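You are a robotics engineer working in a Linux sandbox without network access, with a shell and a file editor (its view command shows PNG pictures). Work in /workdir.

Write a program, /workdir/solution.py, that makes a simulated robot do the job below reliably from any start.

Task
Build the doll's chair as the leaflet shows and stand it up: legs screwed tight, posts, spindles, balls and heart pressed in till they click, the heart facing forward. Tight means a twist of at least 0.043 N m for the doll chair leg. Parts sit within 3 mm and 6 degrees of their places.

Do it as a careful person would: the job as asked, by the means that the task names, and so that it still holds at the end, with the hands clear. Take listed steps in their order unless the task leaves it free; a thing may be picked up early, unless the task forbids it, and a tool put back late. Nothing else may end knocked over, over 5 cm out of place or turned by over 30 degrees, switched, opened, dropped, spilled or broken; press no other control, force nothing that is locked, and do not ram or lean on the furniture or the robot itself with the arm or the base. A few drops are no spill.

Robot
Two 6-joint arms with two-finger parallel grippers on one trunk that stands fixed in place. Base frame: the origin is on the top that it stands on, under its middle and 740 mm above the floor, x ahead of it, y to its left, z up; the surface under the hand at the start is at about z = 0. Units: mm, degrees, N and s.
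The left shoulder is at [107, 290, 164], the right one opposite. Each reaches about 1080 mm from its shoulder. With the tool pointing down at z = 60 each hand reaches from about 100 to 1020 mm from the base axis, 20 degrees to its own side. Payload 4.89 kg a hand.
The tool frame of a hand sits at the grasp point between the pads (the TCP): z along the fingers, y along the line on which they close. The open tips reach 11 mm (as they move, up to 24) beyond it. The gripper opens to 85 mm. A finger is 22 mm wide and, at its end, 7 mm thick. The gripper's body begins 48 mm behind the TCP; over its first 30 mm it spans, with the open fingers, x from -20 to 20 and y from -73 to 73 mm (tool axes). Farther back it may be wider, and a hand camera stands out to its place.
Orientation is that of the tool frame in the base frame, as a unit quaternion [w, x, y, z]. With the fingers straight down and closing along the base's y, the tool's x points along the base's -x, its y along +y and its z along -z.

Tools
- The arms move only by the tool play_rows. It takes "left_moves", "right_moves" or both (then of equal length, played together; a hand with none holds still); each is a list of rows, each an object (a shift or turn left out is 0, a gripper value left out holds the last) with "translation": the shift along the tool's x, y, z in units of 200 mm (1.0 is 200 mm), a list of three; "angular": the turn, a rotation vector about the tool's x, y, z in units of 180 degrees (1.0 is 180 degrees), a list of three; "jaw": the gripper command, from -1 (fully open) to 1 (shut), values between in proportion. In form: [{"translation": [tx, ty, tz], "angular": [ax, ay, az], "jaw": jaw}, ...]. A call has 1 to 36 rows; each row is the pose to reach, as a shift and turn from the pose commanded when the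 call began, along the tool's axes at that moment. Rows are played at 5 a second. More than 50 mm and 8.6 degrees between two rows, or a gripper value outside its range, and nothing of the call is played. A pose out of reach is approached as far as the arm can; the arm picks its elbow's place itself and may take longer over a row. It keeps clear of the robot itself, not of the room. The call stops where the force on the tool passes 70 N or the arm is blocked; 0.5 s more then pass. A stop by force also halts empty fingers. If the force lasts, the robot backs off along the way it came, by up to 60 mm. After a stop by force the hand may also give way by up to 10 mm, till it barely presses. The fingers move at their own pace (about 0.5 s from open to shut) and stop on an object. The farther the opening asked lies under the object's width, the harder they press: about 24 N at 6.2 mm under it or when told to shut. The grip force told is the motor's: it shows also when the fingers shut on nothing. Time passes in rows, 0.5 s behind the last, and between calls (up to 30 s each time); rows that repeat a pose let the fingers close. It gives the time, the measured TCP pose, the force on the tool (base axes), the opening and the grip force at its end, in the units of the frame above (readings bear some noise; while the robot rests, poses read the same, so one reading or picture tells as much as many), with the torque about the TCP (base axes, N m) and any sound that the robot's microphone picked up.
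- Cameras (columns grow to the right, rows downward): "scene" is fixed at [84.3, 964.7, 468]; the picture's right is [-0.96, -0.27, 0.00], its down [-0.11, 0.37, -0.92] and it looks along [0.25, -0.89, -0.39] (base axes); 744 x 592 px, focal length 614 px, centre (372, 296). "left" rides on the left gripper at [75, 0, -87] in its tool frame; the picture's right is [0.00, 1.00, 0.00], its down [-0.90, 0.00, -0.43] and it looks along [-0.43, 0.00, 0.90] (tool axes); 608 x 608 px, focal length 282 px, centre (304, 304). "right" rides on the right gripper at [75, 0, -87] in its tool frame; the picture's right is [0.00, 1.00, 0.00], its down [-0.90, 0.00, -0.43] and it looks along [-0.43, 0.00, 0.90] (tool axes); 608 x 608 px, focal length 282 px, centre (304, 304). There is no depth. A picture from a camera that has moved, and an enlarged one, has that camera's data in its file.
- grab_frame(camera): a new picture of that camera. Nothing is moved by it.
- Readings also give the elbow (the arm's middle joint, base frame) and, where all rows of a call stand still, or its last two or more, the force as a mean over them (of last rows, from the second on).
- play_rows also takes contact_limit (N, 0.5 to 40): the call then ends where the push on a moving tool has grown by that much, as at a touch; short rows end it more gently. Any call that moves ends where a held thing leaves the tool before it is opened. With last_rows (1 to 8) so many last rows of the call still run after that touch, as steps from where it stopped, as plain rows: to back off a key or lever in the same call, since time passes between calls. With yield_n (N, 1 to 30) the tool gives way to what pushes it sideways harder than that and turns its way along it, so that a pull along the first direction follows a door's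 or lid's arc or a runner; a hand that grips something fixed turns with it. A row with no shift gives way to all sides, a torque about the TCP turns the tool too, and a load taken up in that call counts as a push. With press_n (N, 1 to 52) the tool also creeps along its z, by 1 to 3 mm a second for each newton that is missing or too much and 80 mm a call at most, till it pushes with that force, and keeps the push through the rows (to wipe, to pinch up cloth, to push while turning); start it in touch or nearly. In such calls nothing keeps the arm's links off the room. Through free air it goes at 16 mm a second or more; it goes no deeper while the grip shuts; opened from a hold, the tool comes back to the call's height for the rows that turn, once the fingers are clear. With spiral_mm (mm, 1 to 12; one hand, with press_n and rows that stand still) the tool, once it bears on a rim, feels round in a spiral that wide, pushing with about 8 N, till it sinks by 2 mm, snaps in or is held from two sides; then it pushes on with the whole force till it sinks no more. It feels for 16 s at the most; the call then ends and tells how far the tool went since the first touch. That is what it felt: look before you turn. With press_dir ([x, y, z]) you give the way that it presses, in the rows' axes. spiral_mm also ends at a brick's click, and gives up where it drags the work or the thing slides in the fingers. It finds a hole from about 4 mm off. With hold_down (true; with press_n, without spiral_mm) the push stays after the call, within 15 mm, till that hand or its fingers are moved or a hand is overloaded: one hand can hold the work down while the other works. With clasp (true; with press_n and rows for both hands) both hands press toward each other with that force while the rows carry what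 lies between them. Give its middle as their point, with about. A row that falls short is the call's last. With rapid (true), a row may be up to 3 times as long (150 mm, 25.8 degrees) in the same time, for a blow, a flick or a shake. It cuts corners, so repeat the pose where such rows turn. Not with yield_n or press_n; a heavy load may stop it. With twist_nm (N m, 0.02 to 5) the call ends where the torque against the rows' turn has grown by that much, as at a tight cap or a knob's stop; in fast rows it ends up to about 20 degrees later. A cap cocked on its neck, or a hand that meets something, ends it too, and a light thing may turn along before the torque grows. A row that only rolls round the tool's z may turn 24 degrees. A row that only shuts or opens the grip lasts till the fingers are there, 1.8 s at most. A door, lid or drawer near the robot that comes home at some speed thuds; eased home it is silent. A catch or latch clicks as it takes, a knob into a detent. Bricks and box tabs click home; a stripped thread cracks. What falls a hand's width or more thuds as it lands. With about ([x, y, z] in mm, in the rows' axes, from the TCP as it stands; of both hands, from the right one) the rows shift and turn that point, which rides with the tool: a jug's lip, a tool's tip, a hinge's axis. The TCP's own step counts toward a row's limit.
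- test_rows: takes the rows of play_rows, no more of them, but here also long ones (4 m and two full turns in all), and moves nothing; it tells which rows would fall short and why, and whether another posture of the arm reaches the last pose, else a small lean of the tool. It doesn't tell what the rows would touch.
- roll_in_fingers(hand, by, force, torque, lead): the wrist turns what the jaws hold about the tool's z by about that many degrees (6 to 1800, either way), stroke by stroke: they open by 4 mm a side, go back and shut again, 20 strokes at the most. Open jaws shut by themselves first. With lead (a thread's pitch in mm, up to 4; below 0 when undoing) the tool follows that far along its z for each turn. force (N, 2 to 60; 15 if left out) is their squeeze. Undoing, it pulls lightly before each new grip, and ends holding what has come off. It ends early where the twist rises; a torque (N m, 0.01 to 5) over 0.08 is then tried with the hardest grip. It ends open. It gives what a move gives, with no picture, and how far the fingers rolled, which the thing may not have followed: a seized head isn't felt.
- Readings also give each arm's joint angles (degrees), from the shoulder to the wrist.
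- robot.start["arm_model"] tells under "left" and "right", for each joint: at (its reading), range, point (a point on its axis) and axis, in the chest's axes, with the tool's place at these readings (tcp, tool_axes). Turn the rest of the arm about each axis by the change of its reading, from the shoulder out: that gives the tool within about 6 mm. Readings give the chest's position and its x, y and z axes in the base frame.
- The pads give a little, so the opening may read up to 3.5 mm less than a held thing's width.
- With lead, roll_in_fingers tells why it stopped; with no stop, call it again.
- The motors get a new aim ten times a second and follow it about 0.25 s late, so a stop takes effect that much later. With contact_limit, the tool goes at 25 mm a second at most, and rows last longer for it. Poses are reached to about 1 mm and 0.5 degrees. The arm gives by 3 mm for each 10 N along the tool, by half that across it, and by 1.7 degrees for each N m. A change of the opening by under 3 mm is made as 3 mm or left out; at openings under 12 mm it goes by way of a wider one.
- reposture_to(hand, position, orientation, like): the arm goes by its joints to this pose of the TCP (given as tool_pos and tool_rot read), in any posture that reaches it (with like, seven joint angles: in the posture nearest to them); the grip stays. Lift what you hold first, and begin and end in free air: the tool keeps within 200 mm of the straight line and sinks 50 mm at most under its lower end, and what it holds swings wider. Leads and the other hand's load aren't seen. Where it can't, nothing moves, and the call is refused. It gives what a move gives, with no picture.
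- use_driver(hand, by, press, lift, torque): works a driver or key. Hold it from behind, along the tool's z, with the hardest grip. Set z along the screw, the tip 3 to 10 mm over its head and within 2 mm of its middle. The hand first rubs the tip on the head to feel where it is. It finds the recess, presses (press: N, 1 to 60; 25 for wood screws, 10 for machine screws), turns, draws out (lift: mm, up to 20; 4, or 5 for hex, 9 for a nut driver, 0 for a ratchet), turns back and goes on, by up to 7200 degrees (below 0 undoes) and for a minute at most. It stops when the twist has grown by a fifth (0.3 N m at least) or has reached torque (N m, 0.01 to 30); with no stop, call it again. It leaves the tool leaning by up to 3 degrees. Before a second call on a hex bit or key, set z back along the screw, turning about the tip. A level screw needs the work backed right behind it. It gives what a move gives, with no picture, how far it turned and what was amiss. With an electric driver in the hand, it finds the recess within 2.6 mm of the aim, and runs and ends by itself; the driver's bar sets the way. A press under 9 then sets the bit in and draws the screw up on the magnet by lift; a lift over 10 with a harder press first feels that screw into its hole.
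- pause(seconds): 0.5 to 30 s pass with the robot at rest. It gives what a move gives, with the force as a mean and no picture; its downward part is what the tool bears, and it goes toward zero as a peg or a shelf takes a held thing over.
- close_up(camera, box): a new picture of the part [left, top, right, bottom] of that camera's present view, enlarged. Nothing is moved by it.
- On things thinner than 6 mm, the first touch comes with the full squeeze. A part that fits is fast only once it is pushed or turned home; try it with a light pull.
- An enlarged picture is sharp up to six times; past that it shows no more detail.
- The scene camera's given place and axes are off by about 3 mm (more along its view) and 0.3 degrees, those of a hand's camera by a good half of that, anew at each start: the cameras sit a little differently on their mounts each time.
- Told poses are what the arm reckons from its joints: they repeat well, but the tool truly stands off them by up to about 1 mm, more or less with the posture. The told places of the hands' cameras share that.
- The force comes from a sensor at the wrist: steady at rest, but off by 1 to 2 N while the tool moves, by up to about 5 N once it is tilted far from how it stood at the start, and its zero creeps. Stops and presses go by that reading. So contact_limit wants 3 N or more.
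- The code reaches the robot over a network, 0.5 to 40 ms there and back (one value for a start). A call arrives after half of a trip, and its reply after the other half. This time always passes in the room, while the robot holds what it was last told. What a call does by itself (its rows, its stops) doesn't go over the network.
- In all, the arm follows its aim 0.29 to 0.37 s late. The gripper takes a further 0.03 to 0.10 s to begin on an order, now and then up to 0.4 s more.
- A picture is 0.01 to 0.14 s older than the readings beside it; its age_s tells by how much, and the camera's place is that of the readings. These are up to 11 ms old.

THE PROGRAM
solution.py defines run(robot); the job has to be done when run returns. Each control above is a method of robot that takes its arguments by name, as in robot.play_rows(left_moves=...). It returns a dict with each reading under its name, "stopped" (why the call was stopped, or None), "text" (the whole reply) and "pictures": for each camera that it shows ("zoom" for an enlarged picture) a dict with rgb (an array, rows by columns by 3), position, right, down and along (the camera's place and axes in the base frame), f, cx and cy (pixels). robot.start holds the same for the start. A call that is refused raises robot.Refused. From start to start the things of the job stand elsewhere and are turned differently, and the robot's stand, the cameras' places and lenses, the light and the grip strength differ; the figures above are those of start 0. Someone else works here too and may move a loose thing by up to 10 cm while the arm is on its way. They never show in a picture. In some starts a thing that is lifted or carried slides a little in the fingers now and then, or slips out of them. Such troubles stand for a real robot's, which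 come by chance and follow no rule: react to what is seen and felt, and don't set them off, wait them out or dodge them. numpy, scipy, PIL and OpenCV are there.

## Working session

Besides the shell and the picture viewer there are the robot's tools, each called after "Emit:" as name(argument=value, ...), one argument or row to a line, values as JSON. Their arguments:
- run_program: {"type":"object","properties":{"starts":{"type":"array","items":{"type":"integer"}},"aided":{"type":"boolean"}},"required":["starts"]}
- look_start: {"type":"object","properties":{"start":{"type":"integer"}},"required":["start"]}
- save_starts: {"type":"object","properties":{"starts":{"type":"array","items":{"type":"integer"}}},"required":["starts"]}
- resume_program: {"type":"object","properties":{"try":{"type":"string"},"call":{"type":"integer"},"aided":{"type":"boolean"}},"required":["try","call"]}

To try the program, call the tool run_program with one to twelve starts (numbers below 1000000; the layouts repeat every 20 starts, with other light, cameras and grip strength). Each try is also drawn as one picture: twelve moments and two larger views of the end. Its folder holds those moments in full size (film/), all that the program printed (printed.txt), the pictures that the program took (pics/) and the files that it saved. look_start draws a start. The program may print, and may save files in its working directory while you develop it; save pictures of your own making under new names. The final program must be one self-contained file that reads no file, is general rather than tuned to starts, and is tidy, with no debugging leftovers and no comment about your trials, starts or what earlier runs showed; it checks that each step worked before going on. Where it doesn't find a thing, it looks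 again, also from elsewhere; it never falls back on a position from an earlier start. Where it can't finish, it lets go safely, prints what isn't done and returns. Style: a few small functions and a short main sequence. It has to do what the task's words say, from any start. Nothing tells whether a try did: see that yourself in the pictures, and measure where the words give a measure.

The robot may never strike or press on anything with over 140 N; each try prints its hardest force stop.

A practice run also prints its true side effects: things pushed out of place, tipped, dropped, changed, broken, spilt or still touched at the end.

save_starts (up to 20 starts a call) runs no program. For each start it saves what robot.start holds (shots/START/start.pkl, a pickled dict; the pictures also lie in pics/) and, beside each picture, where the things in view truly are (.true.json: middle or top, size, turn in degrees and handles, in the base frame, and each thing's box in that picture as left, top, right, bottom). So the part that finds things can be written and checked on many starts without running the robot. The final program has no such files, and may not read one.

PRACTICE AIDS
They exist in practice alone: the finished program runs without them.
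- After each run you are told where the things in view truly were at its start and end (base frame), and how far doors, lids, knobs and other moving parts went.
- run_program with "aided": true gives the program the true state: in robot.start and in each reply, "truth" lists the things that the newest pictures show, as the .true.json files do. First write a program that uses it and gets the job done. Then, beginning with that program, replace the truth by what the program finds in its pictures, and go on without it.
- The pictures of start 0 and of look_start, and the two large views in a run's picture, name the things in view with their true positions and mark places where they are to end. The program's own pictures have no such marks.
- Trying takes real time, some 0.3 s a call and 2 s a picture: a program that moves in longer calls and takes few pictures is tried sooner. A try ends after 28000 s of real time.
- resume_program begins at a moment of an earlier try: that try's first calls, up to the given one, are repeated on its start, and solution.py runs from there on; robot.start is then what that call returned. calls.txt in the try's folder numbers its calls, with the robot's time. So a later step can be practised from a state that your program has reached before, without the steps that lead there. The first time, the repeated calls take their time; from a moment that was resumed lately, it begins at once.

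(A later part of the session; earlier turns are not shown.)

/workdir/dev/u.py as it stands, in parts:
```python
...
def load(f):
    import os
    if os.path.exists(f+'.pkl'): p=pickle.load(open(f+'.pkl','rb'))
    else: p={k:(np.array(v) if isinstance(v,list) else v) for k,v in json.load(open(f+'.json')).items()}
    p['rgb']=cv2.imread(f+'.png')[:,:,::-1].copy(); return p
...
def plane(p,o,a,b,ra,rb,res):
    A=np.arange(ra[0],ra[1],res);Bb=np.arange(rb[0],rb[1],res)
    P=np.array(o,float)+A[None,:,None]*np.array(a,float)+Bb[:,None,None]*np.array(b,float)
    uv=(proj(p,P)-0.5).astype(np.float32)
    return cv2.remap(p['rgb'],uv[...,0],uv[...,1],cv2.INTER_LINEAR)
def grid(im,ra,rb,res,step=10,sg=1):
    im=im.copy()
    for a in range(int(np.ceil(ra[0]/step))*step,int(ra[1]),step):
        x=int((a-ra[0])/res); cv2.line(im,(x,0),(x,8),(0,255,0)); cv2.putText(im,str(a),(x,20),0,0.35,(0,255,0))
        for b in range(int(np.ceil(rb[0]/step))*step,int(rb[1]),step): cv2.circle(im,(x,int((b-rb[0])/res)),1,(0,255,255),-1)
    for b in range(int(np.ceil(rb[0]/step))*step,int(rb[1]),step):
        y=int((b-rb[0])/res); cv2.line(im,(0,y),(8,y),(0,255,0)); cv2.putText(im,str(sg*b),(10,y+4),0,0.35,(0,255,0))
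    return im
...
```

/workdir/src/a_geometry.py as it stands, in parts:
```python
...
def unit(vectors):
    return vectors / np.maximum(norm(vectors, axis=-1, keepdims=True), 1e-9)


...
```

```bash
cd /workdir && cat src/g_*.py src/h_*.py dev/footer.py dev/mk dev/rep.py dev/lib.py
```

```text
# ---------------------------------------------------------------- fitting a part

LEANS = ((0,), (12, -12), (24, -24), (40, -40))  # of a hand that has no room to be upright


def grip_of(kind, lean=0):
    """The tool's pose in the frame of a part that it holds."""
    return pose(kind.grip * Z) @ DOWN @ turn(Y, lean) @ pose(-kind.depth * Z)


def ways_home(arm, kind, home, grip, obstacles):
    """The frames, among those that suit a part at its place, which the arm can give it; best first."""
    ways = []
    for spin in range(0, 360, 30 if kind is LEG else 180):
        frame = home @ turn(Z, spin)
        low, high = (arm.chain.solve(pose(rise * Z) @ frame @ grip) for rise in (kind.peg, headroom(kind)))
        if min(arm.room(angles, obstacles, kind.width + 8) for angles in (low, high)) > -3:
            ways.append((np.abs(low - arm.angles).sum(), frame))
    return [frame for _, frame in sorted(ways, key=lambda way: way[0])]


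def headroom(kind):
    """How far above its place a part clears its neighbours."""
    return kind.outline[:, 2].max() + 35


def grips(arm, part, lean, obstacles):
    """Ways to take a part, as its frame turned to suit the hand, each with a merit."""
    kind = part.kind
    for spin in range(0, 360, 15 if kind.round else 180):
        frame = part.frame @ turn(Z, spin)
        low, high = (arm.chain.solve(pose(rise * Z) @ frame @ grip_of(kind, lean)) for rise in (0, 60))
        room = arm.room(low, obstacles, kind.width + 14)
        if room > 1 and arm.room(high, obstacles, kind.width + 14) > 1:
            yield min(room, 15) - abs(low[5] - arm.angles[5]) / 60, frame


def choose_grip(shop, kind, socket):
    """An arm, a part and a grip with which that part can be both taken and fitted."""
    for leans in LEANS[:1] if shop.steadying and kind not in (POST, SPINDLE) else LEANS:
        for arm in sorted(shop.arms, key=lambda a: abs(a.angles[0] - PARKED[0]), reverse=True):
            around, options = shop.obstacles(arm, planned=True), []
            for part, lean in product(shop.parts, leans if not shop.busy(arm) else ()):
                if part.kind is kind and ways_home(arm, kind, shop.seat.frame @ socket, grip_of(kind, lean), around):
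                    obstacles = shop.obstacles(arm, part, planned=True)
                    options += [(merit, part, frame, lean) for merit, frame in grips(arm, part, lean, obstacles)]
            if options:
                _, part, part.frame, lean = max(options, key=lambda option: option[0])
                return arm, part, grip_of(kind, lean)
    if shop.steadying:
        let_go_of_chair(shop)
        return choose_grip(shop, kind, socket)
    raise Trouble(f"no hand can take a {kind.name}")


def pick(shop, kind, socket):
    arm, part, grip = choose_grip(shop, kind, socket)
    shop.use(arm).travel(pose(60 * Z) @ part.frame @ grip, opening=kind.width + 14)
    frame = sight(arm, kind, part.frame, kind.head, (7, 7, 0, 0, 0, 0 if kind.round else 6))
    if frame is None:
        raise Trouble(f"the {kind.name} is not where it was")
    part.frame = frame
    arm.move(pose(55 * Z) @ frame @ grip, rest=0)
    if arm.move(frame @ grip, step=5, rest=2, contact_limit=6):
        raise Trouble(f"a finger met something at the {kind.name}")
    arm.grasp(part, kind.width)
    arm.shift(20 * Z, step=7, rest=0)
    return arm


def line_up(shop, arm, socket):
    """Carry a part next to its hole and see exactly how both lie. Gives its frame once it is home."""
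    part, kind = arm.load, arm.load.kind
    grip = inv(arm.hold)
    ways = ways_home(arm, kind, shop.seat.frame @ socket, grip, shop.obstacles(arm))
    if not ways:
        raise Trouble(f"the {arm.name} hand cannot bring the {kind.name} to its place")
    socket = inv(shop.seat.frame) @ ways[0]
    beside = socket @ pose((kind.aside[0], kind.aside[1] * np.sign(inv(socket)[1, 3]), 0))
    shop.use(arm).travel(shop.seat.frame @ beside @ pose(headroom(kind) * Z) @ grip)
    sight_chair(shop, arm)
    arm.move(shop.seat.frame @ beside @ pose((kind.peg + 12) * Z) @ grip, step=30)
    if kind.bore:
        if not arm.touch(24):
            raise Trouble(f"the {kind.name} did not meet the chair")
        surface = origin(shop.seat.frame @ socket)[2] + kind.peg
        arm.hold = inv(arm.tool) @ pose((surface - origin(part.frame)[2]) * Z) @ part.frame
        arm.shift(3 * Z, rest=2)
        sight_chair(shop, arm, [hole(kind, socket)], (3, 3, 0, 0, 0, 0))
    seen = sight(arm, kind, part.frame, kind.foot, (8, 2.5, 0, 0, 0, 0))
    if seen is not None:
        arm.hold, part.frame = inv(arm.tool) @ seen, seen
    return shop.seat.frame @ socket


def feel_in(arm, home):
    """Try the hole and the spots round it till the part sinks in."""
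    part, kind = arm.load, arm.load.kind
    mouth = origin(home) + kind.peg * Z
    arm.settle(pose(mouth + 2.5 * Z - origin(part.frame)) @ arm.here)
    start, miss = arm.here, at(mouth - origin(part.frame), 0)
    spots = sorted(lattice(span(4, 1), span(4, 1)), key=lambda spot: norm((spot - miss) @ home[:3, :2] * [0.7, 1]))
    for spot in spots[:30]:
        arm.settle(pose(spot) @ start)
        arm.touch(kind.entry + 4.5)
        if origin(part.frame)[2] < mouth[2] - kind.entry:
            return
        arm.move(pose(spot) @ start, rest=0)
    raise Trouble(f"the {kind.name} did not find its hole")


def screw(shop, arm, home):
    """Turn a leg in, stroke by stroke, till it resists."""
    leg, side = arm.load, arm.chain.mirror[1, 1]
    arm.press(6)
    axis = at(origin(home), origin(leg.frame)[2])
    for stroke in range(9):
        arm.press(1)
        arm.release(12)
        upright = flat(axis + 100 * Z, heading(-arm.aim[:3, 0])) @ DOWN
        arm.move(upright, rest=0)
        arm.roll(-168 - side * arm.angles[5])
        arm.settle(pose(origin(upright), arm.aim[:3, :3]))
        arm.grasp(leg, 16)
        if arm.roll(168 - side * arm.angles[5], step=22 if stroke < 4 else 8, press_n=8, twist_nm=0.06):
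            for _ in range(int(min(170 - side * arm.angles[5], 40) / 8)):
                arm.roll(8, step=4, press_n=12)
                if arm.read("torque")[2] > 0.08:
                    return
    raise Trouble("the leg did not get tight")


def press_home(shop, arm, home):
    """Push a part in till it clicks: through the grip, or else with a fingertip."""
    kind, clicks = arm.load.kind, shop.clicks
    for force in (12, 17, 21):
        arm.press(force)
        if shop.clicks > clicks:
            return
    arm.press(1)
    arm.release()
    top = origin(home) + (np.max(kind.bulk[:, 2] + kind.bulk[:, 3]) + FINGERTIP + 12) * Z
    arm.shift((top - origin(arm.tool)) * Z, step=15)
    arm.move(flat(top, heading(-arm.aim[:3, 0])) @ DOWN @ pose(3 * Y), opening=0, rest=4)
    arm.touch(16)
    for force in (20, 28, 36):
        arm.press(force)
        if shop.clicks > clicks:
            return
    raise Trouble(f"the {kind.name} did not click")


def seat_rail(shop, arm, home):
    arm.touch(8)
    arm.press(12)
    if origin(arm.load.frame - home)[2] > 2:
        raise Trouble("the top rail did not go down")


def fit(shop):
    """Fit the next part of the plan."""
    kind, socket = shop.to_do[0]
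    arm = next((arm for arm in shop.arms if arm.load), None) or pick(shop, kind, socket)
    part = arm.load
    home = line_up(shop, arm, socket)
    feel_in(arm, home)
    {LEG: screw, RAIL: seat_rail}.get(kind, press_home)(shop, arm, home)
    shop.parts.remove(part)
    shop.seat.fitted.append((kind, socket))
    arm.press(1)
    if arm.load:
        arm.release()
    arm.shift(55 * Z, step=20, rest=0)


# ---------------------------------------------------------------- standing the chair up

EDGE_GRIPS = [pose(62 * X, np.c_[side * Y, -side * Z, -X]) for side in (1, -1)]  # in the seat's frame
IN_THE_AIR = pose(100 * Z)


def roll_way(arm, stand, grip):
    """The poses, last first, through which the hand turns the chair over; and that roll."""
    last = IN_THE_AIR @ stand @ grip
    angles = arm.chain.solve(last)
    roll = 180 * (1 if angles is None else np.sign(angles[5]) * arm.chain.mirror[1, 1])
    return [last @ turn(Z, -share * roll) for share in np.linspace(0, 1, 7)], roll


def stand_room(shop, stand, grip, things):
    """The least clearance while the left hand takes the chair over, turns it and sets it down at a place."""
    arm = shop.left
    room = gap(carried(stand, shop.seat.bulk), things)
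    if room > 8:
        room = min(room, arm.room(arm.chain.solve(stand @ grip), things, 30))
    if room > 8:
        way, _ = roll_way(arm, stand, grip)
        chair = carried(inv(grip), shop.seat.bulk)
        rooms = [arm.room(arm.chain.solve(tool), things, 20, chair) for tool in way]
        rooms += [arm.room(arm.chain.solve(tool @ pose(-55 * Z)), things, 50) for tool in (way[-1], stand @ grip)]
        room = min(room, *rooms)
    return room


def can_take(shop, part, leans, chair=NOTHING):
    obstacles = np.vstack([shop.things(shop.seat, part), chair])
    return any(any(grips(arm, part, lean, obstacles)) for lean, arm in product(leans, shop.arms))


def can_finish(shop, stand, grip, parts, leans):
    """Whether the parts can still be taken, and the posts fitted, with the chair at a place."""
    chair = carried(stand, Part(SEAT, stand, PLAN).bulk) + [0, 0, 0, 5]
    if not all(can_take(shop, part, leans, chair) for part in sorted(parts, key=lambda p: norm(origin(p.frame - stand)))):
        return False
    around = np.vstack([shop.things(shop.seat), shop.left.bulk(shop.left.chain.solve(stand @ grip))])
    return all(ways_home(shop.right, POST, stand @ socket, grip_of(POST), around) for kind, socket in PLAN if kind is POST)


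def choose_stand(shop):
    """Where the chair is to stand, its back toward the robot, and how the left hand holds it there."""
    things, options = shop.things(shop.seat), []
    for place, yaw, grip in product(lattice(range(170, 480, 25), range(-60, 380, 25)), range(50, 130, 10), EDGE_GRIPS):
        stand = flat(place, yaw) @ STANDING
        room = stand_room(shop, stand, grip, things)
        if room > 8:
            options.append((min(room, 28) - norm(origin(stand - shop.seat.frame)[:2]) / 25, stand, grip))
    for leans in accumulate(LEANS):
        parts = [part for part in shop.parts if part.kind.grip and can_take(shop, part, leans)]
        for _, stand, grip in sorted(options, key=lambda option: -option[0]):
            if can_finish(shop, stand, grip, parts, leans):
                return stand, grip
    raise Trouble("there is no room to stand the chair")


def lift_by_leg(shop, meeting, taker):
    """The right hand brings the upturned chair to where the left hand can take it."""
    arm, seat, options = shop.use(shop.right), shop.seat, []
    others = shop.obstacles(arm, seat)
    taker = shop.left.bulk(shop.left.chain.solve(taker))
    for (_, socket), spin in product(PLAN[:2], (90, 270)):
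        grip = socket @ turn(Z, heading(origin(inv(socket))) + spin) @ grip_of(LEG)
        rooms = [arm.room(arm.chain.solve(frame @ grip), obstacles, 32) for frame, obstacles in
                 ((seat.frame, others), (pose(80 * Z) @ seat.frame, others), (meeting, taker), (pose(60 * Z) @ meeting, taker))]
        options.append((min(*rooms, 20) - norm(origin(socket)) / 10, grip))
    grip = max(options, key=lambda option: option[0])[1]
    arm.travel(pose(80 * Z) @ seat.frame @ grip, opening=32)
    sight_chair(shop, arm)
    arm.move(pose(50 * Z) @ seat.frame @ grip, rest=0)
    if arm.move(seat.frame @ grip, step=5, rest=2, contact_limit=6):
        raise Trouble("a finger met something at the chair's leg")
    arm.grasp(seat, LEG.width)
    arm.shift(30 * Z, step=5, rest=0)
    arm.travel(meeting @ grip)


def stand_up(shop):
    stand, grip = choose_stand(shop)
    giver, taker, seat = shop.right, shop.left, shop.seat
    way, roll = roll_way(taker, stand, grip)
    lift_by_leg(shop, way[-1] @ inv(grip), way[-1])
    taker.travel(way[-1] @ pose(-55 * Z), opening=60)
    if taker.move(way[-1], step=5, contact_limit=5):
        raise Trouble("the left hand met the seat")
    taker.grasp(seat, SEAT.width)
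    giver.release(16)
    giver.shift(60 * Z, step=20, rest=0)
    giver.park()
    taker.hold = inv(grip)
    taker.roll(roll, step=8)
    taker.move(pose(12 * Z) @ stand @ grip, step=20)
    if not taker.shift(-20 * Z, step=2, rest=0, contact_limit=4):
        raise Trouble("the chair did not meet the table")
    taker.load, shop.steadying, seat.frame = None, taker, stand


def let_go_of_chair(shop):
    arm, shop.steadying = shop.steadying, None
    if arm:
        shop.use(arm).release(25)
        arm.move(arm.here @ pose(-55 * Z), step=15)
        arm.park()


# ---------------------------------------------------------------- the job


def persist(shop, step, *arguments):
    """Do a step; after trouble, look at the table afresh and try again."""
    for _ in range(RETRIES):
        try:
            return step(shop, *arguments)
        except Trouble as trouble:
            print(f"{trouble}; looking again")
            survey(shop)
    return step(shop, *arguments)


RETRIES = 1


def prepare(shop):
    for arm in shop.arms:
        arm.unfold()
    survey(shop)
    for arm in (shop.right, shop.left):
        persist(shop, calibrate, arm)


def build(shop):
    prepare(shop)
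    while shop.to_do[0][0] is LEG:
        persist(shop, fit)
    if shop.seat.frame[2, 2] < 0:
        persist(shop, stand_up)
    while shop.to_do:
        persist(shop, fit)


def run(robot):
    shop = Shop(robot)
    try:
        build(shop)
        print("The chair is built.")
    except (Trouble, robot.Refused) as trouble:
        print(f"Stopped: {trouble}. Not fitted: {', '.join(kind.name for kind, _ in shop.to_do)}.")
    let_go_of_chair(shop)
    for arm in shop.arms:
        arm.park()

# ======== dev logging
np.set_printoptions(precision=1,suppress=True,linewidth=200)
import time,pickle,sys
_D={'n':0,'truth':None,'shop':None,'t0':time.time(),'pic':0}
def _log(*a): print(f"[{_D['n']}|{_D['shop'].state['clock'] if _D['shop'] else 0:.0f}]",*a,flush=True)
class _Robot:
    def __init__(s,r): s.r=r; s.start=r.start; s.Refused=r.Refused
    def __getattr__(s,name):
        def f(**k):
            r=getattr(s.r,name)(**k); _D['n']+=1
            if r.get('truth') is not None: _D['truth']=r['truth']
            if name=='close_up':
                z=r['pictures']['zoom']; pickle.dump({**{a:b for a,b in z.items() if a!='rgb'},'truth':r.get('truth'),'hand':k['camera']},open(f"z{_D['n']:04d}.pkl",'wb'))
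                cv2.imwrite(f"z{_D['n']:04d}.png",z['rgb'][:,:,::-1])
            if name in('play_rows','reposture_to'):
                h='left' if 'left_moves' in k or k.get('hand')=='left' else 'right'
                extra=[l for l in r['text'].split('\n') if l and not l.startswith(('left_','right_','chest','clock','left joints','right joints'))]
                fr=sys._getframe(1); names=[]
                while fr and len(names)<6: names.append(fr.f_code.co_name); fr=fr.f_back
                names=[n for n in names if n not in('call','play','g','move','shift')][:2]
                _D['f'].write(f"[{_D['n']}|{r['clock']}] {h[0]} {'<'.join(names)} { {a:b for a,b in k.items() if 'moves' not in a and a!='press_dir'} or ''} p={r[h+'_tool_pos']} q6={r[h+'_joint angles'][6]} F={r[h+'_ft_force']} T={r[h+'_torque']} w={r[h+'_grip_width']} g={r[h+'_grasp_force']} {' | '.join(extra)}\n"); _D['f'].flush()
                if 'heard' in r['text'] or 'left the' in r['text']: _log('   ',names,[e for e in extra if 'heard' in e or 'left the' in e])
            return r
        return f
def _near(kind,frame):
    T=[t for t in _D['truth'] or [] if kind.name.split()[-1] in t['name'] and ('holder' in t['name'])==('holder' in kind.name)]
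    if not T: return ''
    top={'leg':110,'post':142,'spindle':138,'top rail':28,'ball':26,'heart':38,'seat':0}.get(kind.name,20)
    c=apply(frame,top/2*Z); t=min(T,key=lambda t:norm(t['centre']-c))
    return f"err={c-t['centre']} dyaw={0 if kind.round else wrap(heading(frame[:,0])-t['yaw'],180):.1f} tilt={t['tilt']}"
def _wrap(name,after):
    f=globals()[name]
    def g(*a,**k):
        t=time.time(); r=f(*a,**k); after(r,time.time()-t,*a,**k); return r
    globals()[name]=g
def _refined(r,dt,picture,outlines,frame,reach,*a,**k):
    _D['fit']=(r[1],origin(inv(frame)@r[0]),rotvec(inv(frame)@r[0]),r[0])
    if isinstance(picture,list): picture=picture[-1]
    im=picture.rgb[:,:,::-1].copy()
    for o in outlines:
        for p in picture.project(picture.rim(apply(r[0],o),60)[0]): cv2.circle(im,tuple(np.rint(p).clip(-999,2000).astype(int).tolist()),1,(0,255,0),-1)
    cv2.imwrite(f"o{_D['n']:04d}.jpg",im); pickle.dump((picture.camera,outlines,frame,reach,r),open(f"o{_D['n']:04d}.pkl",'wb'))
_wrap('refine',_refined)
_wrap('sight',lambda r,dt,arm,kind,frame,outlines,*a,**k:_log(' sight',arm.name[0],kind.name,len(outlines),'NONE' if r is None else '',f"s={_D['fit'][0]:.2f} d={_D['fit'][1]} r={_D['fit'][2]} at {origin(_D['fit'][3])}",_near(kind,_D['fit'][3])))
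def _surveyed(r,dt,shop):
    _log(f'survey {dt:.0f}s',len(shop.clutter),'; '.join(f"{p.kind.name[:4]} {origin(p.frame)[:2].round().astype(int)}" for p in shop.parts))
    pickle.dump((shop.clutter,[(p.kind.name,p.frame) for p in shop.parts]),open(f"survey{_D['n']}.pkl",'wb'))
_wrap('survey',_surveyed)
_wrap('calibrate',lambda r,dt,shop,arm:_log('calibrated',arm.name,np.round(origin(arm.correction),2).tolist()))
_wrap('choose_grip',lambda r,dt,*a,**k:_log(f'grip {dt:.0f}s',r[0].name,r[1].kind.name,origin(r[1].frame),f'lean {np.degrees(np.arccos(-r[2][2,2])):.0f}'))
_wrap('choose_stand',lambda r,dt,*a:_log(f'stand {dt:.0f}s',origin(r[0]),round(heading(r[0][:,0])),r[1][1,0]))
_feel=feel_in
def feel_in(arm,home,*a,**k):
    n=_D['n']; r=_feel(arm,home,*a,**k); _log(f" in after {(_D['n']-n)} calls, off",origin(inv(home)@arm.load.frame)); return r
def _save(r,dt,shop,*a,**k):
    _log('DONE',len(shop.seat.fitted),f"real {time.time()-_D['t0']:.0f}s")
    pickle.dump(dict(parts=[(p.kind.name,p.frame) for p in shop.parts],n=len(shop.seat.fitted),clutter=shop.clutter,steady=bool(shop.steadying),arms=[(a.aim,a.correction) for a in shop.arms]),open(f"state{_D['n']:04d}.pkl",'wb'))
_wrap('fit',_save); _wrap('stand_up',_save)
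_Shop=Shop
def Shop(robot):
    s=_D['shop']=_Shop(robot); return s
_run=run
RESUME=None
def run(robot):
    _D['f']=open('moves.txt','w')
    if RESUME:
        d=pickle.load(open(RESUME,'rb')); K={k.name:k for k in globals().values() if isinstance(k,Kind)}
        def prepare(shop):
            for n,f in d['parts']:
                if n=='seat': shop.seat.frame=f; shop.parts.append(shop.seat)
                else: shop.parts.append(Part(K[n],f))
            shop.seat.fitted=PLAN[:d['n']]; shop.clutter=d['clutter']; shop.steadying=shop.left if d['steady'] else None
            for a,(aim,c) in zip(shop.arms,d['arms']): a.aim,a.correction=aim,c
        globals()['prepare']=prepare
    _run(_Robot(robot))
#!/bin/bash
# mk [final | resume-state-file]
cd /workdir; cat src/*.py > solution.py
if [ "$1" != final ]; then cat dev/footer.py >> solution.py; [ -n "$1" ] && sed -i "s#^RESUME=None#RESUME='/workdir/$1'#" solution.py; fi
python3 -m py_compile solution.py && wc -l solution.py
def rep(f,a,b,n=1):
    import glob
    f=glob.glob(f'/workdir/src/{f}_*.py')[0] if len(f)==1 else f
    s=open(f).read(); assert s.count(a)>=1,(f,a); assert n==0 or s.count(a)==n,(s.count(a),a); open(f,'w').write(s.replace(a,b))
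def fn(f,name,new):
    """replace a def (top-level or method) by new text"""
    import glob,re
    f=glob.glob(f'/workdir/src/{f}_*.py')[0]; s=open(f).read()
    m=re.search(r'^( *)def '+name+r'\(.*?\n(?=\n*(?:\Z|(?!\1 )(?!\n)))',s,re.S|re.M); assert m,name
    new=new.strip('\n')
    open(f,'w').write(s[:m.start()]+(new+'\n'+s[m.end():] if new else s[m.end():].lstrip('\n')))
import glob,sys,pickle,time
sys.path.insert(0,'/workdir/dev')
import u
exec(''.join(open(f).read() for f in sorted(glob.glob('/workdir/src/*.py'))))
np.set_printoptions(precision=2,suppress=True,linewidth=200)
def P(f): 
    d=u.load(f); p=Picture(d,np.eye(4)); p.d=d; return p
```

```bash
cd /workdir; cat dev/u.py dev/mont.py; cat runs/017_start6/printed.txt | cut -c1-220 | head -120
```

```text
import pickle,cv2,numpy as np,json
def load(f):
    import os
    if os.path.exists(f+'.pkl'): p=pickle.load(open(f+'.pkl','rb'))
    else: p={k:(np.array(v) if isinstance(v,list) else v) for k,v in json.load(open(f+'.json')).items()}
    p['rgb']=cv2.imread(f+'.png')[:,:,::-1].copy(); return p
def ray(p,u,v): return p['along']+p['right']*(u-p['cx'])/p['f']+p['down']*(v-p['cy'])/p['f']
def hit(p,u,v,z):
    d=ray(p,u,v); return p['position']+d*(z-p['position'][2])/d[2]
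def proj(p,P):
    d=np.array(P,float)-p['position']; z=d@p['along']
    return np.stack([p['cx']+p['f']*(d@p['right'])/z,p['cy']+p['f']*(d@p['down'])/z],-1)
def plane(p,o,a,b,ra,rb,res):
    A=np.arange(ra[0],ra[1],res);Bb=np.arange(rb[0],rb[1],res)
    P=np.array(o,float)+A[None,:,None]*np.array(a,float)+Bb[:,None,None]*np.array(b,float)
    uv=(proj(p,P)-0.5).astype(np.float32)
    return cv2.remap(p['rgb'],uv[...,0],uv[...,1],cv2.INTER_LINEAR)
def grid(im,ra,rb,res,step=10,sg=1):
    im=im.copy()
    for a in range(int(np.ceil(ra[0]/step))*step,int(ra[1]),step):
        x=int((a-ra[0])/res); cv2.line(im,(x,0),(x,8),(0,255,0)); cv2.putText(im,str(a),(x,20),0,0.35,(0,255,0))
        for b in range(int(np.ceil(rb[0]/step))*step,int(rb[1]),step): cv2.circle(im,(x,int((b-rb[0])/res)),1,(0,255,255),-1)
    for b in range(int(np.ceil(rb[0]/step))*step,int(rb[1]),step):
        y=int((b-rb[0])/res); cv2.line(im,(0,y),(8,y),(0,255,0)); cv2.putText(im,str(sg*b),(10,y+4),0,0.35,(0,255,0))
    return im
def darks(p,c,z,half=110,res=0.1,lo=15,hi=150):
    im=plane(p,[c[0],c[1],z],[1,0,0],[0,1,0],(-half,half),(-half,half),res).astype(np.float32)
    b=cv2.GaussianBlur(im[...,2],(0,0),1); bg=cv2.resize(cv2.medianBlur(cv2.resize(b,None,fx=.1,fy=.1,interpolation=cv2.INTER_AREA).astype(np.uint8),19),b.shape[::-1])
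    n,l,st,cen=cv2.connectedComponentsWithStats((b<0.68*bg).astype(np.uint8))
    return [(np.array([c[0]-half+x*res,c[1]-half+y*res,z]),2*np.sqrt(s[4]/np.pi)*res) for (x,y),s in zip(cen,st) if lo<s[4]*res*res<hi and abs(s[2]-s[3])<0.15*s[2] and s[4]>0.7*s[2]*s[3]]
import sys,cv2,numpy as np
out=sys.argv[1];n=int(sys.argv[2]);w=int(sys.argv[3]);fs=sys.argv[4:]
ims=[cv2.imread(f) for f in fs]
h=max(int(i.shape[0]*w/i.shape[1]) for i in ims)
def fit(i):
    i=cv2.resize(i,(w,int(i.shape[0]*w/i.shape[1])),interpolation=cv2.INTER_AREA if w<i.shape[1] else cv2.INTER_CUBIC)
    o=np.zeros((h,w,3),np.uint8);o[:i.shape[0]]=i;return o
ims=[fit(i) for i in ims]
while len(ims)%n: ims.append(np.zeros_like(ims[0]))
cv2.imwrite(out,np.vstack([np.hstack(ims[i:i+n]) for i in range(0,len(ims),n)]))
[25|50]  sight r top rail 1  s=0.68 d=[1.7 0.2 0. ] r=[ 0.  0. -0.] at [ 396.3 -126.3    0. ] err=[0.3 1.7 0. ] dyaw=0.1 tilt=0
[28|60]  sight l ball 1  s=0.85 d=[ 2.7 -1.5  0. ] r=[0. 0. 0.] at [250.7 244.5   0. ] err=[-1.3 -3.5  0. ] dyaw=0.0 tilt=0
[31|67]  sight r ball 1 NONE s=0.22 d=[ 2.3 -3.1  0. ] r=[0. 0. 0.] at [ 380.3 -353.1    0. ] err=[ 128.3 -601.1    0. ] dyaw=0.0 tilt=0
[34|75]  sight l ball 1 NONE s=0.26 d=[6.4 3.7 0. ] r=[0. 0. 0.] at [414.4 371.7   0. ] err=[-81.6  52.7   0. ] dyaw=0.0 tilt=0
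[37|83]  sight r ball 1 NONE s=0.11 d=[-0.2 10.2  0. ] r=[0. 0. 0.] at [ 385.8 -395.8    0. ] err=[ 133.8 -643.8    0. ] dyaw=0.0 tilt=0
[39|85]  sight r ball 1  s=0.32 d=[ 6.9 -0.3  0. ] r=[0. 0. 0.] at [ 460.9 -420.3    0. ] err=[ 208.9 -668.3    0. ] dyaw=0.0 tilt=0
[42|94]  sight l heart 1  s=0.43 d=[ 7.3 -0.8  0. ] r=[ 0.   0.  -7.8] at [503.3 446.4   0. ] err=[ 3.3 -1.6 -0. ] dyaw=-0.4 tilt=0
[42|94] survey 70s 430 leg  [320 388]; leg [344 423]; leg [355 364]; leg [285 412]; leg [296 353]; spin [208 -96]; post [226 -48]; post [ 240 -137]; spin [233 -92]; spin [173 -33]; spin [180 -78]; spin [ 187 -122]; spin 
[45|104]  sight r seat 1  s=0.92 d=[-2.5  1.6  0. ] r=[ 0.  0. -0.] at [352.7  95.    9. ] err=[ 0.7 -0.   0. ] dyaw=-0.2 tilt=180
[47|108]  sight r seat 1  s=0.89 d=[ 0.8 -1.4  0. ] r=[ 0.  0. -0.] at [351.4  96.    9. ] err=[-0.6  1.   0. ] dyaw=-0.2 tilt=180
[49|113]  sight r seat 1  s=0.90 d=[-1.4 -0.2  0. ] r=[ 0.  0. -0.] at [351.   94.6   9. ] err=[-1.  -0.4  0. ] dyaw=-0.2 tilt=180
[49|113] calibrated right [-0.79, -0.44, -0.21]
[52|121]  sight l seat 1  s=0.83 d=[-3.4  1.6  0. ] r=[ 0.  0. -0.] at [352.2  91.    9. ] err=[ 0.2 -4.   0. ] dyaw=-0.2 tilt=180
[54|126]  sight l seat 1  s=0.80 d=[ 3.5 -5.3  0. ] r=[ 0.  0. -0.] at [347.3  95.1   9. ] err=[-4.7  0.1  0. ] dyaw=-0.2 tilt=180
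[56|131]  sight l seat 1  s=0.85 d=[3.3 5.8 0. ] r=[ 0.  0. -0.] at [353.3  97.7   9. ] err=[1.3 2.7 0. ] dyaw=-0.2 tilt=180
[56|131] calibrated left [1.11, 3.3, 1.58]
[56|131] grip 0s left leg [355.1 364.2  10. ] lean 0
[58|134]  sight l leg 2  s=0.40 d=[-2.2  5.8  0. ] r=[0. 0. 0.] at [361.2 362.8  10. ] err=[0.2 0.8 0. ] dyaw=0.0 tilt=180
[64|144]  sight l seat 6  s=0.57 d=[-3.2 -2.5  0. ] r=[-0.  -0.  -0.1] at [350.5  94.9   9. ] err=[-1.5 -0.1  0. ] dyaw=-0.1 tilt=180
[68|150]  sight l seat 1  s=0.89 d=[0.2 0.7 0. ] r=[-0. -0.  0.] at [351.1  95.    9. ] err=[-0.9  0.   0. ] dyaw=-0.1 tilt=180
[69|150]  sight l leg 1  s=0.35 d=[ 0.9 -1.1  0. ] r=[ 0.  0. -0.] at [360.5  39.6  21.1] err=[-0.5  0.8  0.1] dyaw=0.0 tilt=180
[72|154]  in after 3 calls, off [ 0.  -0.5  4.2]
[114|236] DONE 1 real 164s
[114|236] grip 0s left leg [296.2 352.9  10. ] lean 0
[116|239]  sight l leg 2  s=0.46 d=[-4.9 -5.7  0. ] r=[0. 0. 0.] at [301.5 347.6  10. ] err=[-0.5 -1.4  0. ] dyaw=0.0 tilt=180
[122|250]  sight l seat 6  s=0.60 d=[0.1 0.1 0. ] r=[-0.  -0.  -0.4] at [351.3  95.1   9. ] err=[-0.7  0.1  0. ] dyaw=0.4 tilt=180
[126|256]  sight l seat 1  s=0.81 d=[ 0.2 -0.2  0. ] r=[-0.  0. -0.] at [351.   95.4   9. ] err=[-1.   0.4  0. ] dyaw=0.4 tilt=180
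[127|256]  sight l leg 1  s=0.31 d=[0.8 0.3 0. ] r=[-0.  0. -0.] at [310.9  51.9  21. ] err=[-1.1 -0.3  0. ] dyaw=0.0 tilt=180
[130|260]  in after 3 calls, off [ 0.4 -0.1  4.3]
[173|344] DONE 2 real 236s
[173|344] grip 0s left leg [343.8 423.1  10. ] lean 0
[175|348]  sight l leg 2  s=0.38 d=[-1.3 -4.5  0. ] r=[ 0.  0. -0.] at [346.8 419.5  10. ] err=[-1.2 -1.5  0. ] dyaw=0.0 tilt=180
[181|358]  sight l seat 6  s=0.64 d=[-3.   2.5  0. ] r=[0.  0.  2.6] at [353.2  92.1   9. ] err=[0.2 0.1 0. ] dyaw=-0.2 tilt=180
[185|364]  sight l seat 1  s=0.79 d=[ 0.1 -0.7  0. ] r=[-0.  0.  0.] at [352.6  92.3   9. ] err=[-0.4  0.3  0. ] dyaw=-0.2 tilt=180
[186|364]  sight l leg 1  s=0.33 d=[ 0.4  0.3 -0. ] r=[-0.  0. -0.] at [405.8 139.8  21.2] err=[-1.5  0.3  0.2] dyaw=0.0 tilt=180
[191|371]  in after 5 calls, off [-0.4 -0.2  4.8]
[232|449] DONE 3 real 310s
[232|449] grip 0s left leg [284.9 411.8  10. ] lean 0
[234|452]  sight l leg 2  s=0.39 d=[-6.7 -2.8  0. ] r=[ 0.  0. -0.] at [288.9 405.7  10. ] err=[-0.1 -2.3  0. ] dyaw=0.0 tilt=180
[240|462]  sight l seat 6  s=0.58 d=[1.4 0.  0. ] r=[0.  0.  0.6] at [352.8  93.7   9. ] err=[-0.2  0.7  0. ] dyaw=0.2 tilt=180
[244|468]  sight l seat 1  s=0.81 d=[-0.9 -0.4  0. ] r=[-0. -0.  0.] at [352.2  92.8   9. ] err=[-0.8 -0.2  0. ] dyaw=0.2 tilt=180
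[245|468]  sight l leg 1 NONE s=0.28 d=[ 1.1 -0.2 -0. ] r=[-0.  0.  0.] at [324.  167.2  21. ] err=[-0.9  0.3 -0. ] dyaw=0.0 tilt=179
[254|480]  in after 9 calls, off [-1.2  0.7  6. ]
[297|561] DONE 4 real 388s
[297|561] stand 7s [345.  90. 109.] 80 1.0
[300|576]  sight r seat 6  s=0.44 d=[1.6 1.6 0. ] r=[ 0.  -0.   0.2] at [354.1  94.2   9. ] err=[1.1 1.2 0. ] dyaw=0.0 tilt=180
[314|615] DONE 4 real 431s
[314|615] grip 0s right post [ 239.6 -136.6   10. ] lean 0
[316|618]  sight r post 2  s=0.38 d=[-1.5  0.7  0. ] r=[0. 0. 0.] at [ 239.2 -138.2   10. ] err=[-0.8  0.8  0. ] dyaw=0.0 tilt=0
[322|629]  sight r seat 9  s=0.43 d=[-4.3 -0.7  0. ] r=[0.  0.  0.5] at [345.   85.6 109. ] err=[ 2.  -1.4  0. ] dyaw=-0.5 tilt=0
[326|635]  sight r seat 1  s=0.88 d=[0.9 0.5 0. ] r=[0. 0. 0.] at [344.6  86.6 109. ] err=[ 1.6 -0.4  0. ] dyaw=-0.5 tilt=0
[327|635]  sight r post 1 NONE s=0.06 d=[-3.7 -3.3  0. ] r=[-0.  0.  0.] at [315.7 151.6 120.9] err=[ 3.5 -2.6 -0.1] dyaw=0.0 tilt=0
[330|640]  in after 3 calls, off [-0.2 -0.1  5.4]
[332|641]     ['press', 'press_home'] ['heard: snap']
[335|647] DONE 5 real 466s
[335|647] grip 0s right post [225.8 -47.7  10. ] lean 0
[337|650]  sight r post 2  s=0.43 d=[-1.1 -1.8  0. ] r=[0. 0. 0.] at [227.7 -48.5  10. ] err=[-1.3  1.5  0. ] dyaw=0.0 tilt=0
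[343|659]  sight r seat 9 NONE s=0.26 d=[-19.3  -1.1   0. ] r=[0.  0.  1.3] at [342.5  67.4 109. ] err=[ -0.5 -19.6   0. ] dyaw=0.9 tilt=0
the chair is not where it was; looking again
[354|680]  sight r top rail 1  s=0.76 d=[-1.6  0.5  0. ] r=[ 0.  0. -0.] at [ 395.  -127.3    0. ] err=[-1.   0.7  0. ] dyaw=0.1 tilt=0
[356|684]  sight r ball 1 NONE s=0.06 d=[-9.  8.  0.] r=[0. 0. 0.] at [513. 136.   0.] err=[  17. -183.    0.] dyaw=0.0 tilt=0
[358|686]  sight r ball 1 NONE s=0.21 d=[ 6.6 -5.4  0. ] r=[0. 0. 0.] at [628.6 -11.4   0. ] err=[ 132.6 -330.4    0. ] dyaw=0.0 tilt=0
[360|690]  sight r ball 1 NONE s=0.22 d=[ 0.9 -6.8  0. ] r=[0. 0. 0.] at [ 376.9 -356.8    0. ] err=[ 124.9 -604.8    0. ] dyaw=0.0 tilt=0
[362|692]  sight r ball 1 NONE s=0.21 d=[1.2 6.7 0. ] r=[0. 0. 0.] at [ 467.2 -273.3    0. ] err=[ 215.2 -521.3    0. ] dyaw=0.0 tilt=0
[364|695]  sight r ball 1 NONE s=0.28 d=[5.4 1.3 0. ] r=[0. 0. 0.] at [ 459.4 -418.7    0. ] err=[ 207.4 -666.7    0. ] dyaw=0.0 tilt=0
Stopped: the right hand cannot look at [502. 452.   0.]. Not fitted: post, spindle, spindle, spindle, spindle, spindle, top rail, ball, ball, heart.
```

View /workdir/start0/pics/000_scene.png

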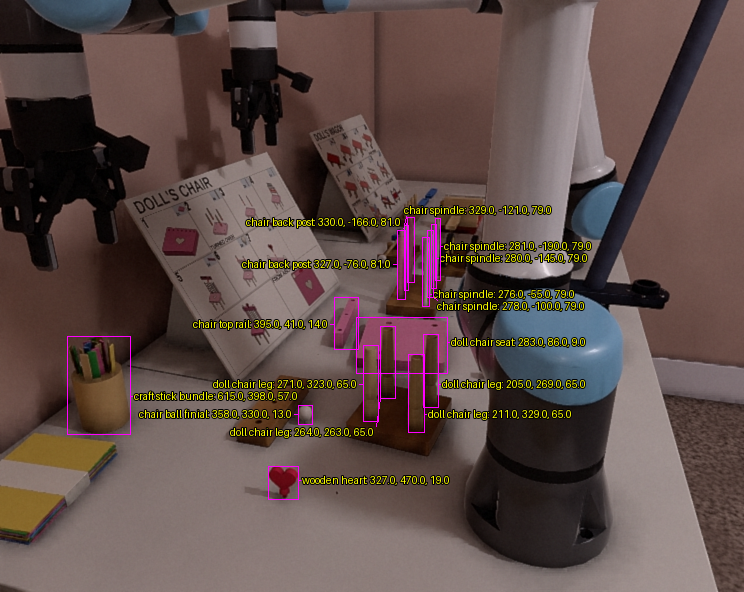

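```bash
cd /workdir && R=runs/017_start6; python3 dev/mont.py dev/m.jpg 3 600 $R/z0326.png $R/z0327.png $R/o0343.jpg $R/o0322.jpg $R/z0069.png $R/o0316.jpg; ls $R | head -50 | tr '\n' ' '
```

```text
calls.txt film film.png moves.txt o0022.jpg o0022.pkl o0025.jpg o0025.pkl o0028.jpg o0028.pkl o0031.jpg o0031.pkl o0034.jpg o0034.pkl o0037.jpg o0037.pkl o0039.jpg o0039.pkl o0042.jpg o0042.pkl o0045.jpg o0045.pkl o0047.jpg o0047.pkl o0049.jpg o0049.pkl o0052.jpg o0052.pkl o0054.jpg o0054.pkl o0056.jpg o0056.pkl o0058.jpg o0058.pkl o0064.jpg o0064.pkl o0068.jpg o0068.pkl o0069.jpg o0069.pkl o0116.jpg o0116.pkl o0122.jpg o0122.pkl o0126.jpg o0126.pkl o0127.jpg o0127.pkl o0175.jpg o0175.pkl 
```

View /workdir/dev/m.jpg

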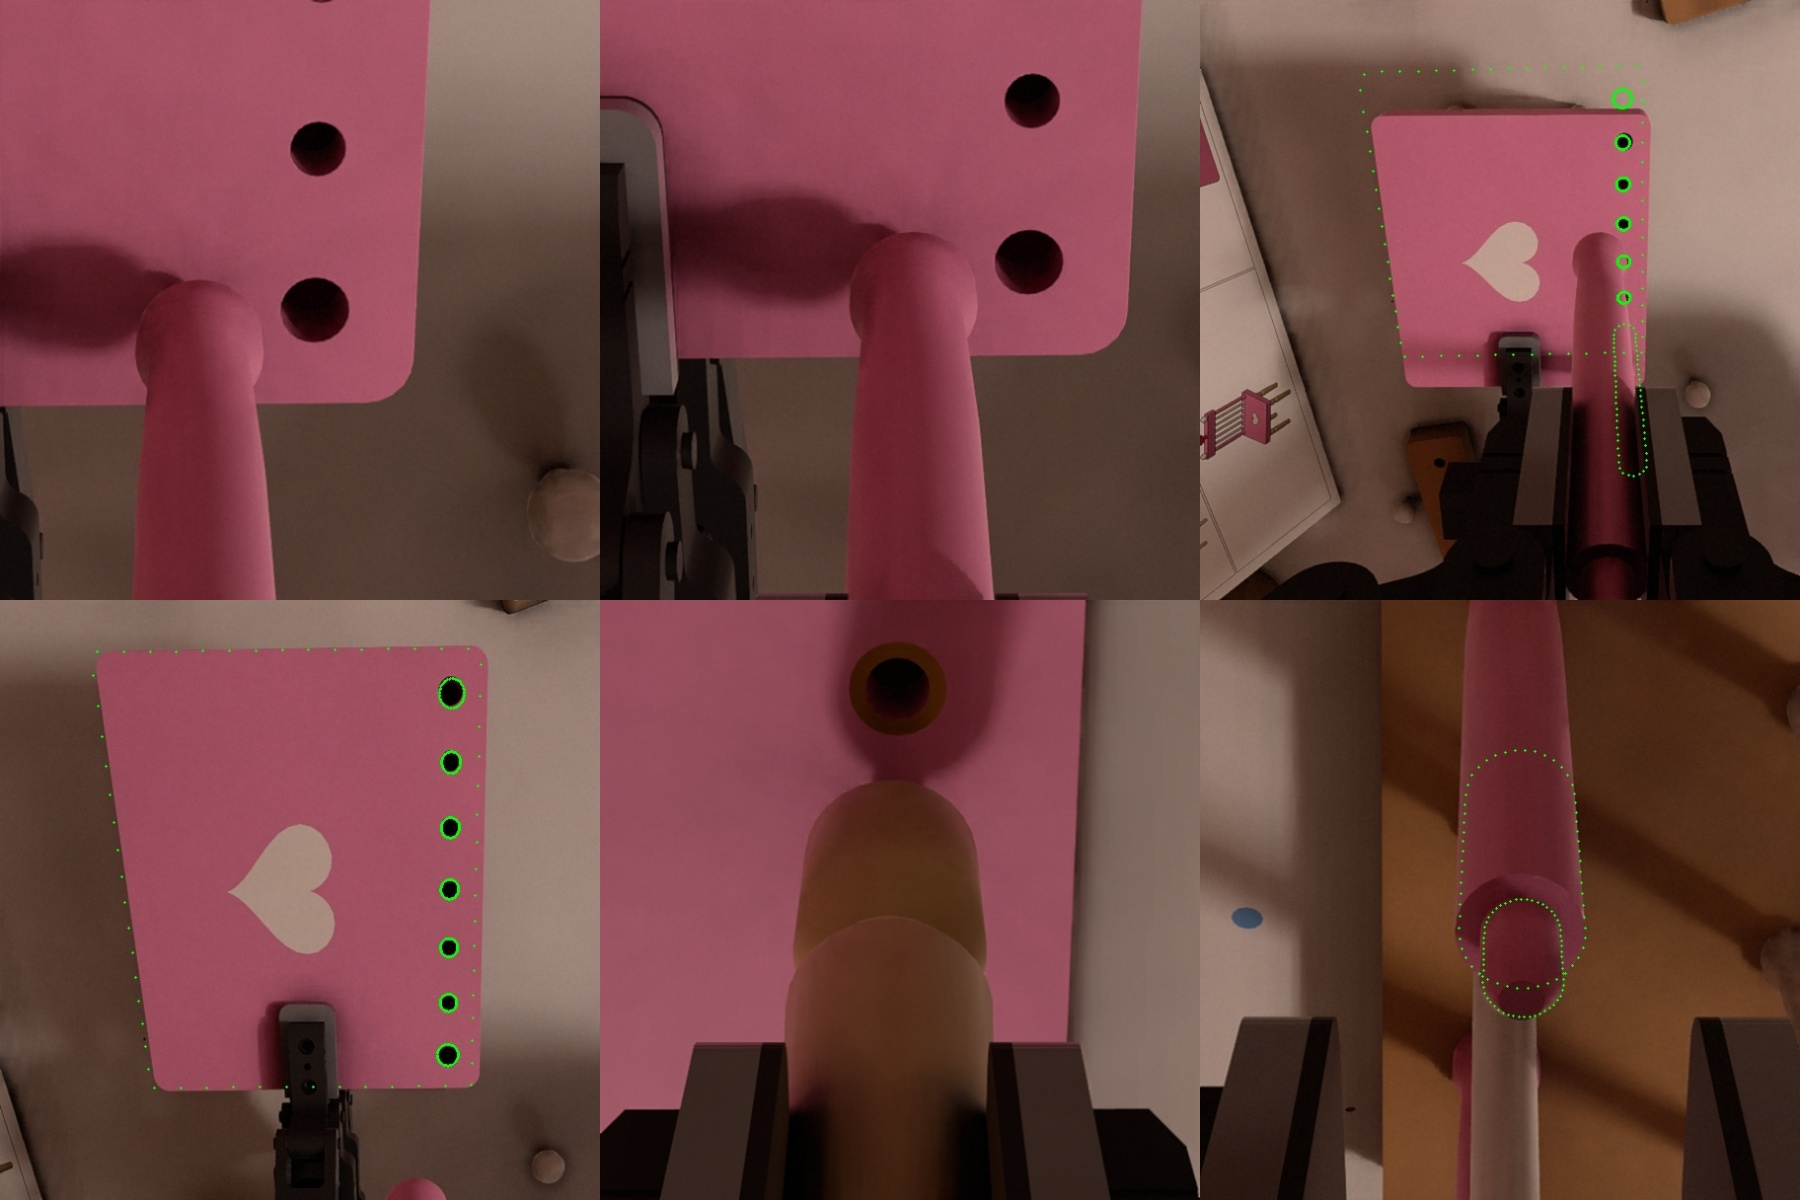

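```bash
cd /workdir && cat > solution.py <<'E'
import pickle,cv2,numpy as np
from scipy.spatial.transform import Rotation as R
def run(robot):
    def snap(name,cam,box):
        r=robot.close_up(camera=cam,box=box); z=r['pictures']['zoom']
        pickle.dump({**{a:b for a,b in z.items() if a!='rgb'},'truth':r.get('truth')},open(name+'.pkl','wb')); cv2.imwrite(name+'.png',z['rgb'][:,:,::-1])
    snap('rods','scene',[358,212,482,311])
    snap('legs','scene',[335,325,475,437])
    snap('small','scene',[230,400,354,499])
E
```

```text
(no output)
```

Emit:
run_program(
  starts=[0],
  aided=true,
)

```text
start 0: the program ran to its end; ended at 0 s after 3 calls; force stops 0; side effects: none; picture: runs/018_start0/film.png
truly, at the start (base frame, mm): doll chair seat middle [283.0, 86.0, 9.0], turned 98.0 degrees; chair top rail middle [395.0, 41.0, 14.0], turned -82.0 degrees; doll chair leg middle [211.0, 329.0, 65.0], turned -96.0 degrees; doll chair leg middle [205.0, 269.0, 65.0], turned -96.0 degrees; doll chair leg middle [271.0, 323.0, 65.0], turned -96.0 degrees; doll chair leg middle [264.0, 263.0, 65.0], turned -96.0 degrees; chair back post middle [327.0, -76.0, 81.0], turned 92.0 degrees; chair back post middle [330.0, -166.0, 81.0], turned 92.0 degrees; chair spindle middle [329.0, -121.0, 79.0], turned 92.0 degrees; chair spindle middle [276.0, -55.0, 79.0], turned 92.0 degrees; chair spindle middle [278.0, -100.0, 79.0], turned 92.0 degrees; chair spindle middle [280.0, -145.0, 79.0], turned 92.0 degrees; chair spindle middle [281.0, -190.0, 79.0], turned 92.0 degrees; chair ball finial middle [358.0, 330.0, 13.0], turned 128.0 degrees; wooden heart middle [327.0, 470.0, 19.0], turned -178.0 degrees; craft stick bundle middle [615.0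, 398.0, 57.0], turned 90.0 degrees
truly, at the end (base frame, mm): doll chair seat middle [283.0, 86.0, 9.0], turned 98.0 degrees; chair top rail middle [395.0, 41.0, 14.0], turned -82.0 degrees; doll chair leg middle [211.0, 329.0, 65.0], turned -96.0 degrees; doll chair leg middle [205.0, 269.0, 65.0], turned -96.0 degrees; doll chair leg middle [271.0, 323.0, 65.0], turned -96.0 degrees; doll chair leg middle [264.0, 263.0, 65.0], turned -96.0 degrees; chair back post middle [327.0, -76.0, 81.0], turned 92.0 degrees; chair back post middle [330.0, -166.0, 81.0], turned 92.0 degrees; chair spindle middle [329.0, -121.0, 79.0], turned 92.0 degrees; chair spindle middle [276.0, -55.0, 79.0], turned 92.0 degrees; chair spindle middle [278.0, -100.0, 79.0], turned 92.0 degrees; chair spindle middle [280.0, -145.0, 79.0], turned 92.0 degrees; chair spindle middle [281.0, -190.0, 79.0], turned 92.0 degrees; chair ball finial middle [358.0, 330.0, 13.0], turned 128.0 degrees; wooden heart middle [327.0, 470.0, 19.0], turned -178.0 degrees; craft stick bundle middle [615.0, 398.0, 57.0], turned 90.0 degrees
```

```bash
cd /workdir && cat > dev/t6.py <<'E'
from lib import *
R='/workdir/runs/018_start0/'
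ims=[]
for name,c,z0,H in (('rods',(327,-76),10,150),('rods',(276,-55),10,150),('legs',(271,323),10,150),('legs',(211,329),10,150)):
    d=u.load(R+name); c=np.array([*c,z0],float); v=unit((c-d['position'])*[1,1,0]); a=np.cross(v,Z)
    im=u.plane(d,c,a,-Z,(-20,20),(-H,5),0.125)
    im=(255*(im/255.)**0.6).astype(np.uint8)
    ims.append(u.grid(im[:,:,::-1].copy(),(-20,20),(-H,5),0.125,sg=-1))
cv2.imwrite('/workdir/dev/m.jpg',np.hstack(ims))
E
cd dev && python3 t6.py
```

```text
(no output)
```

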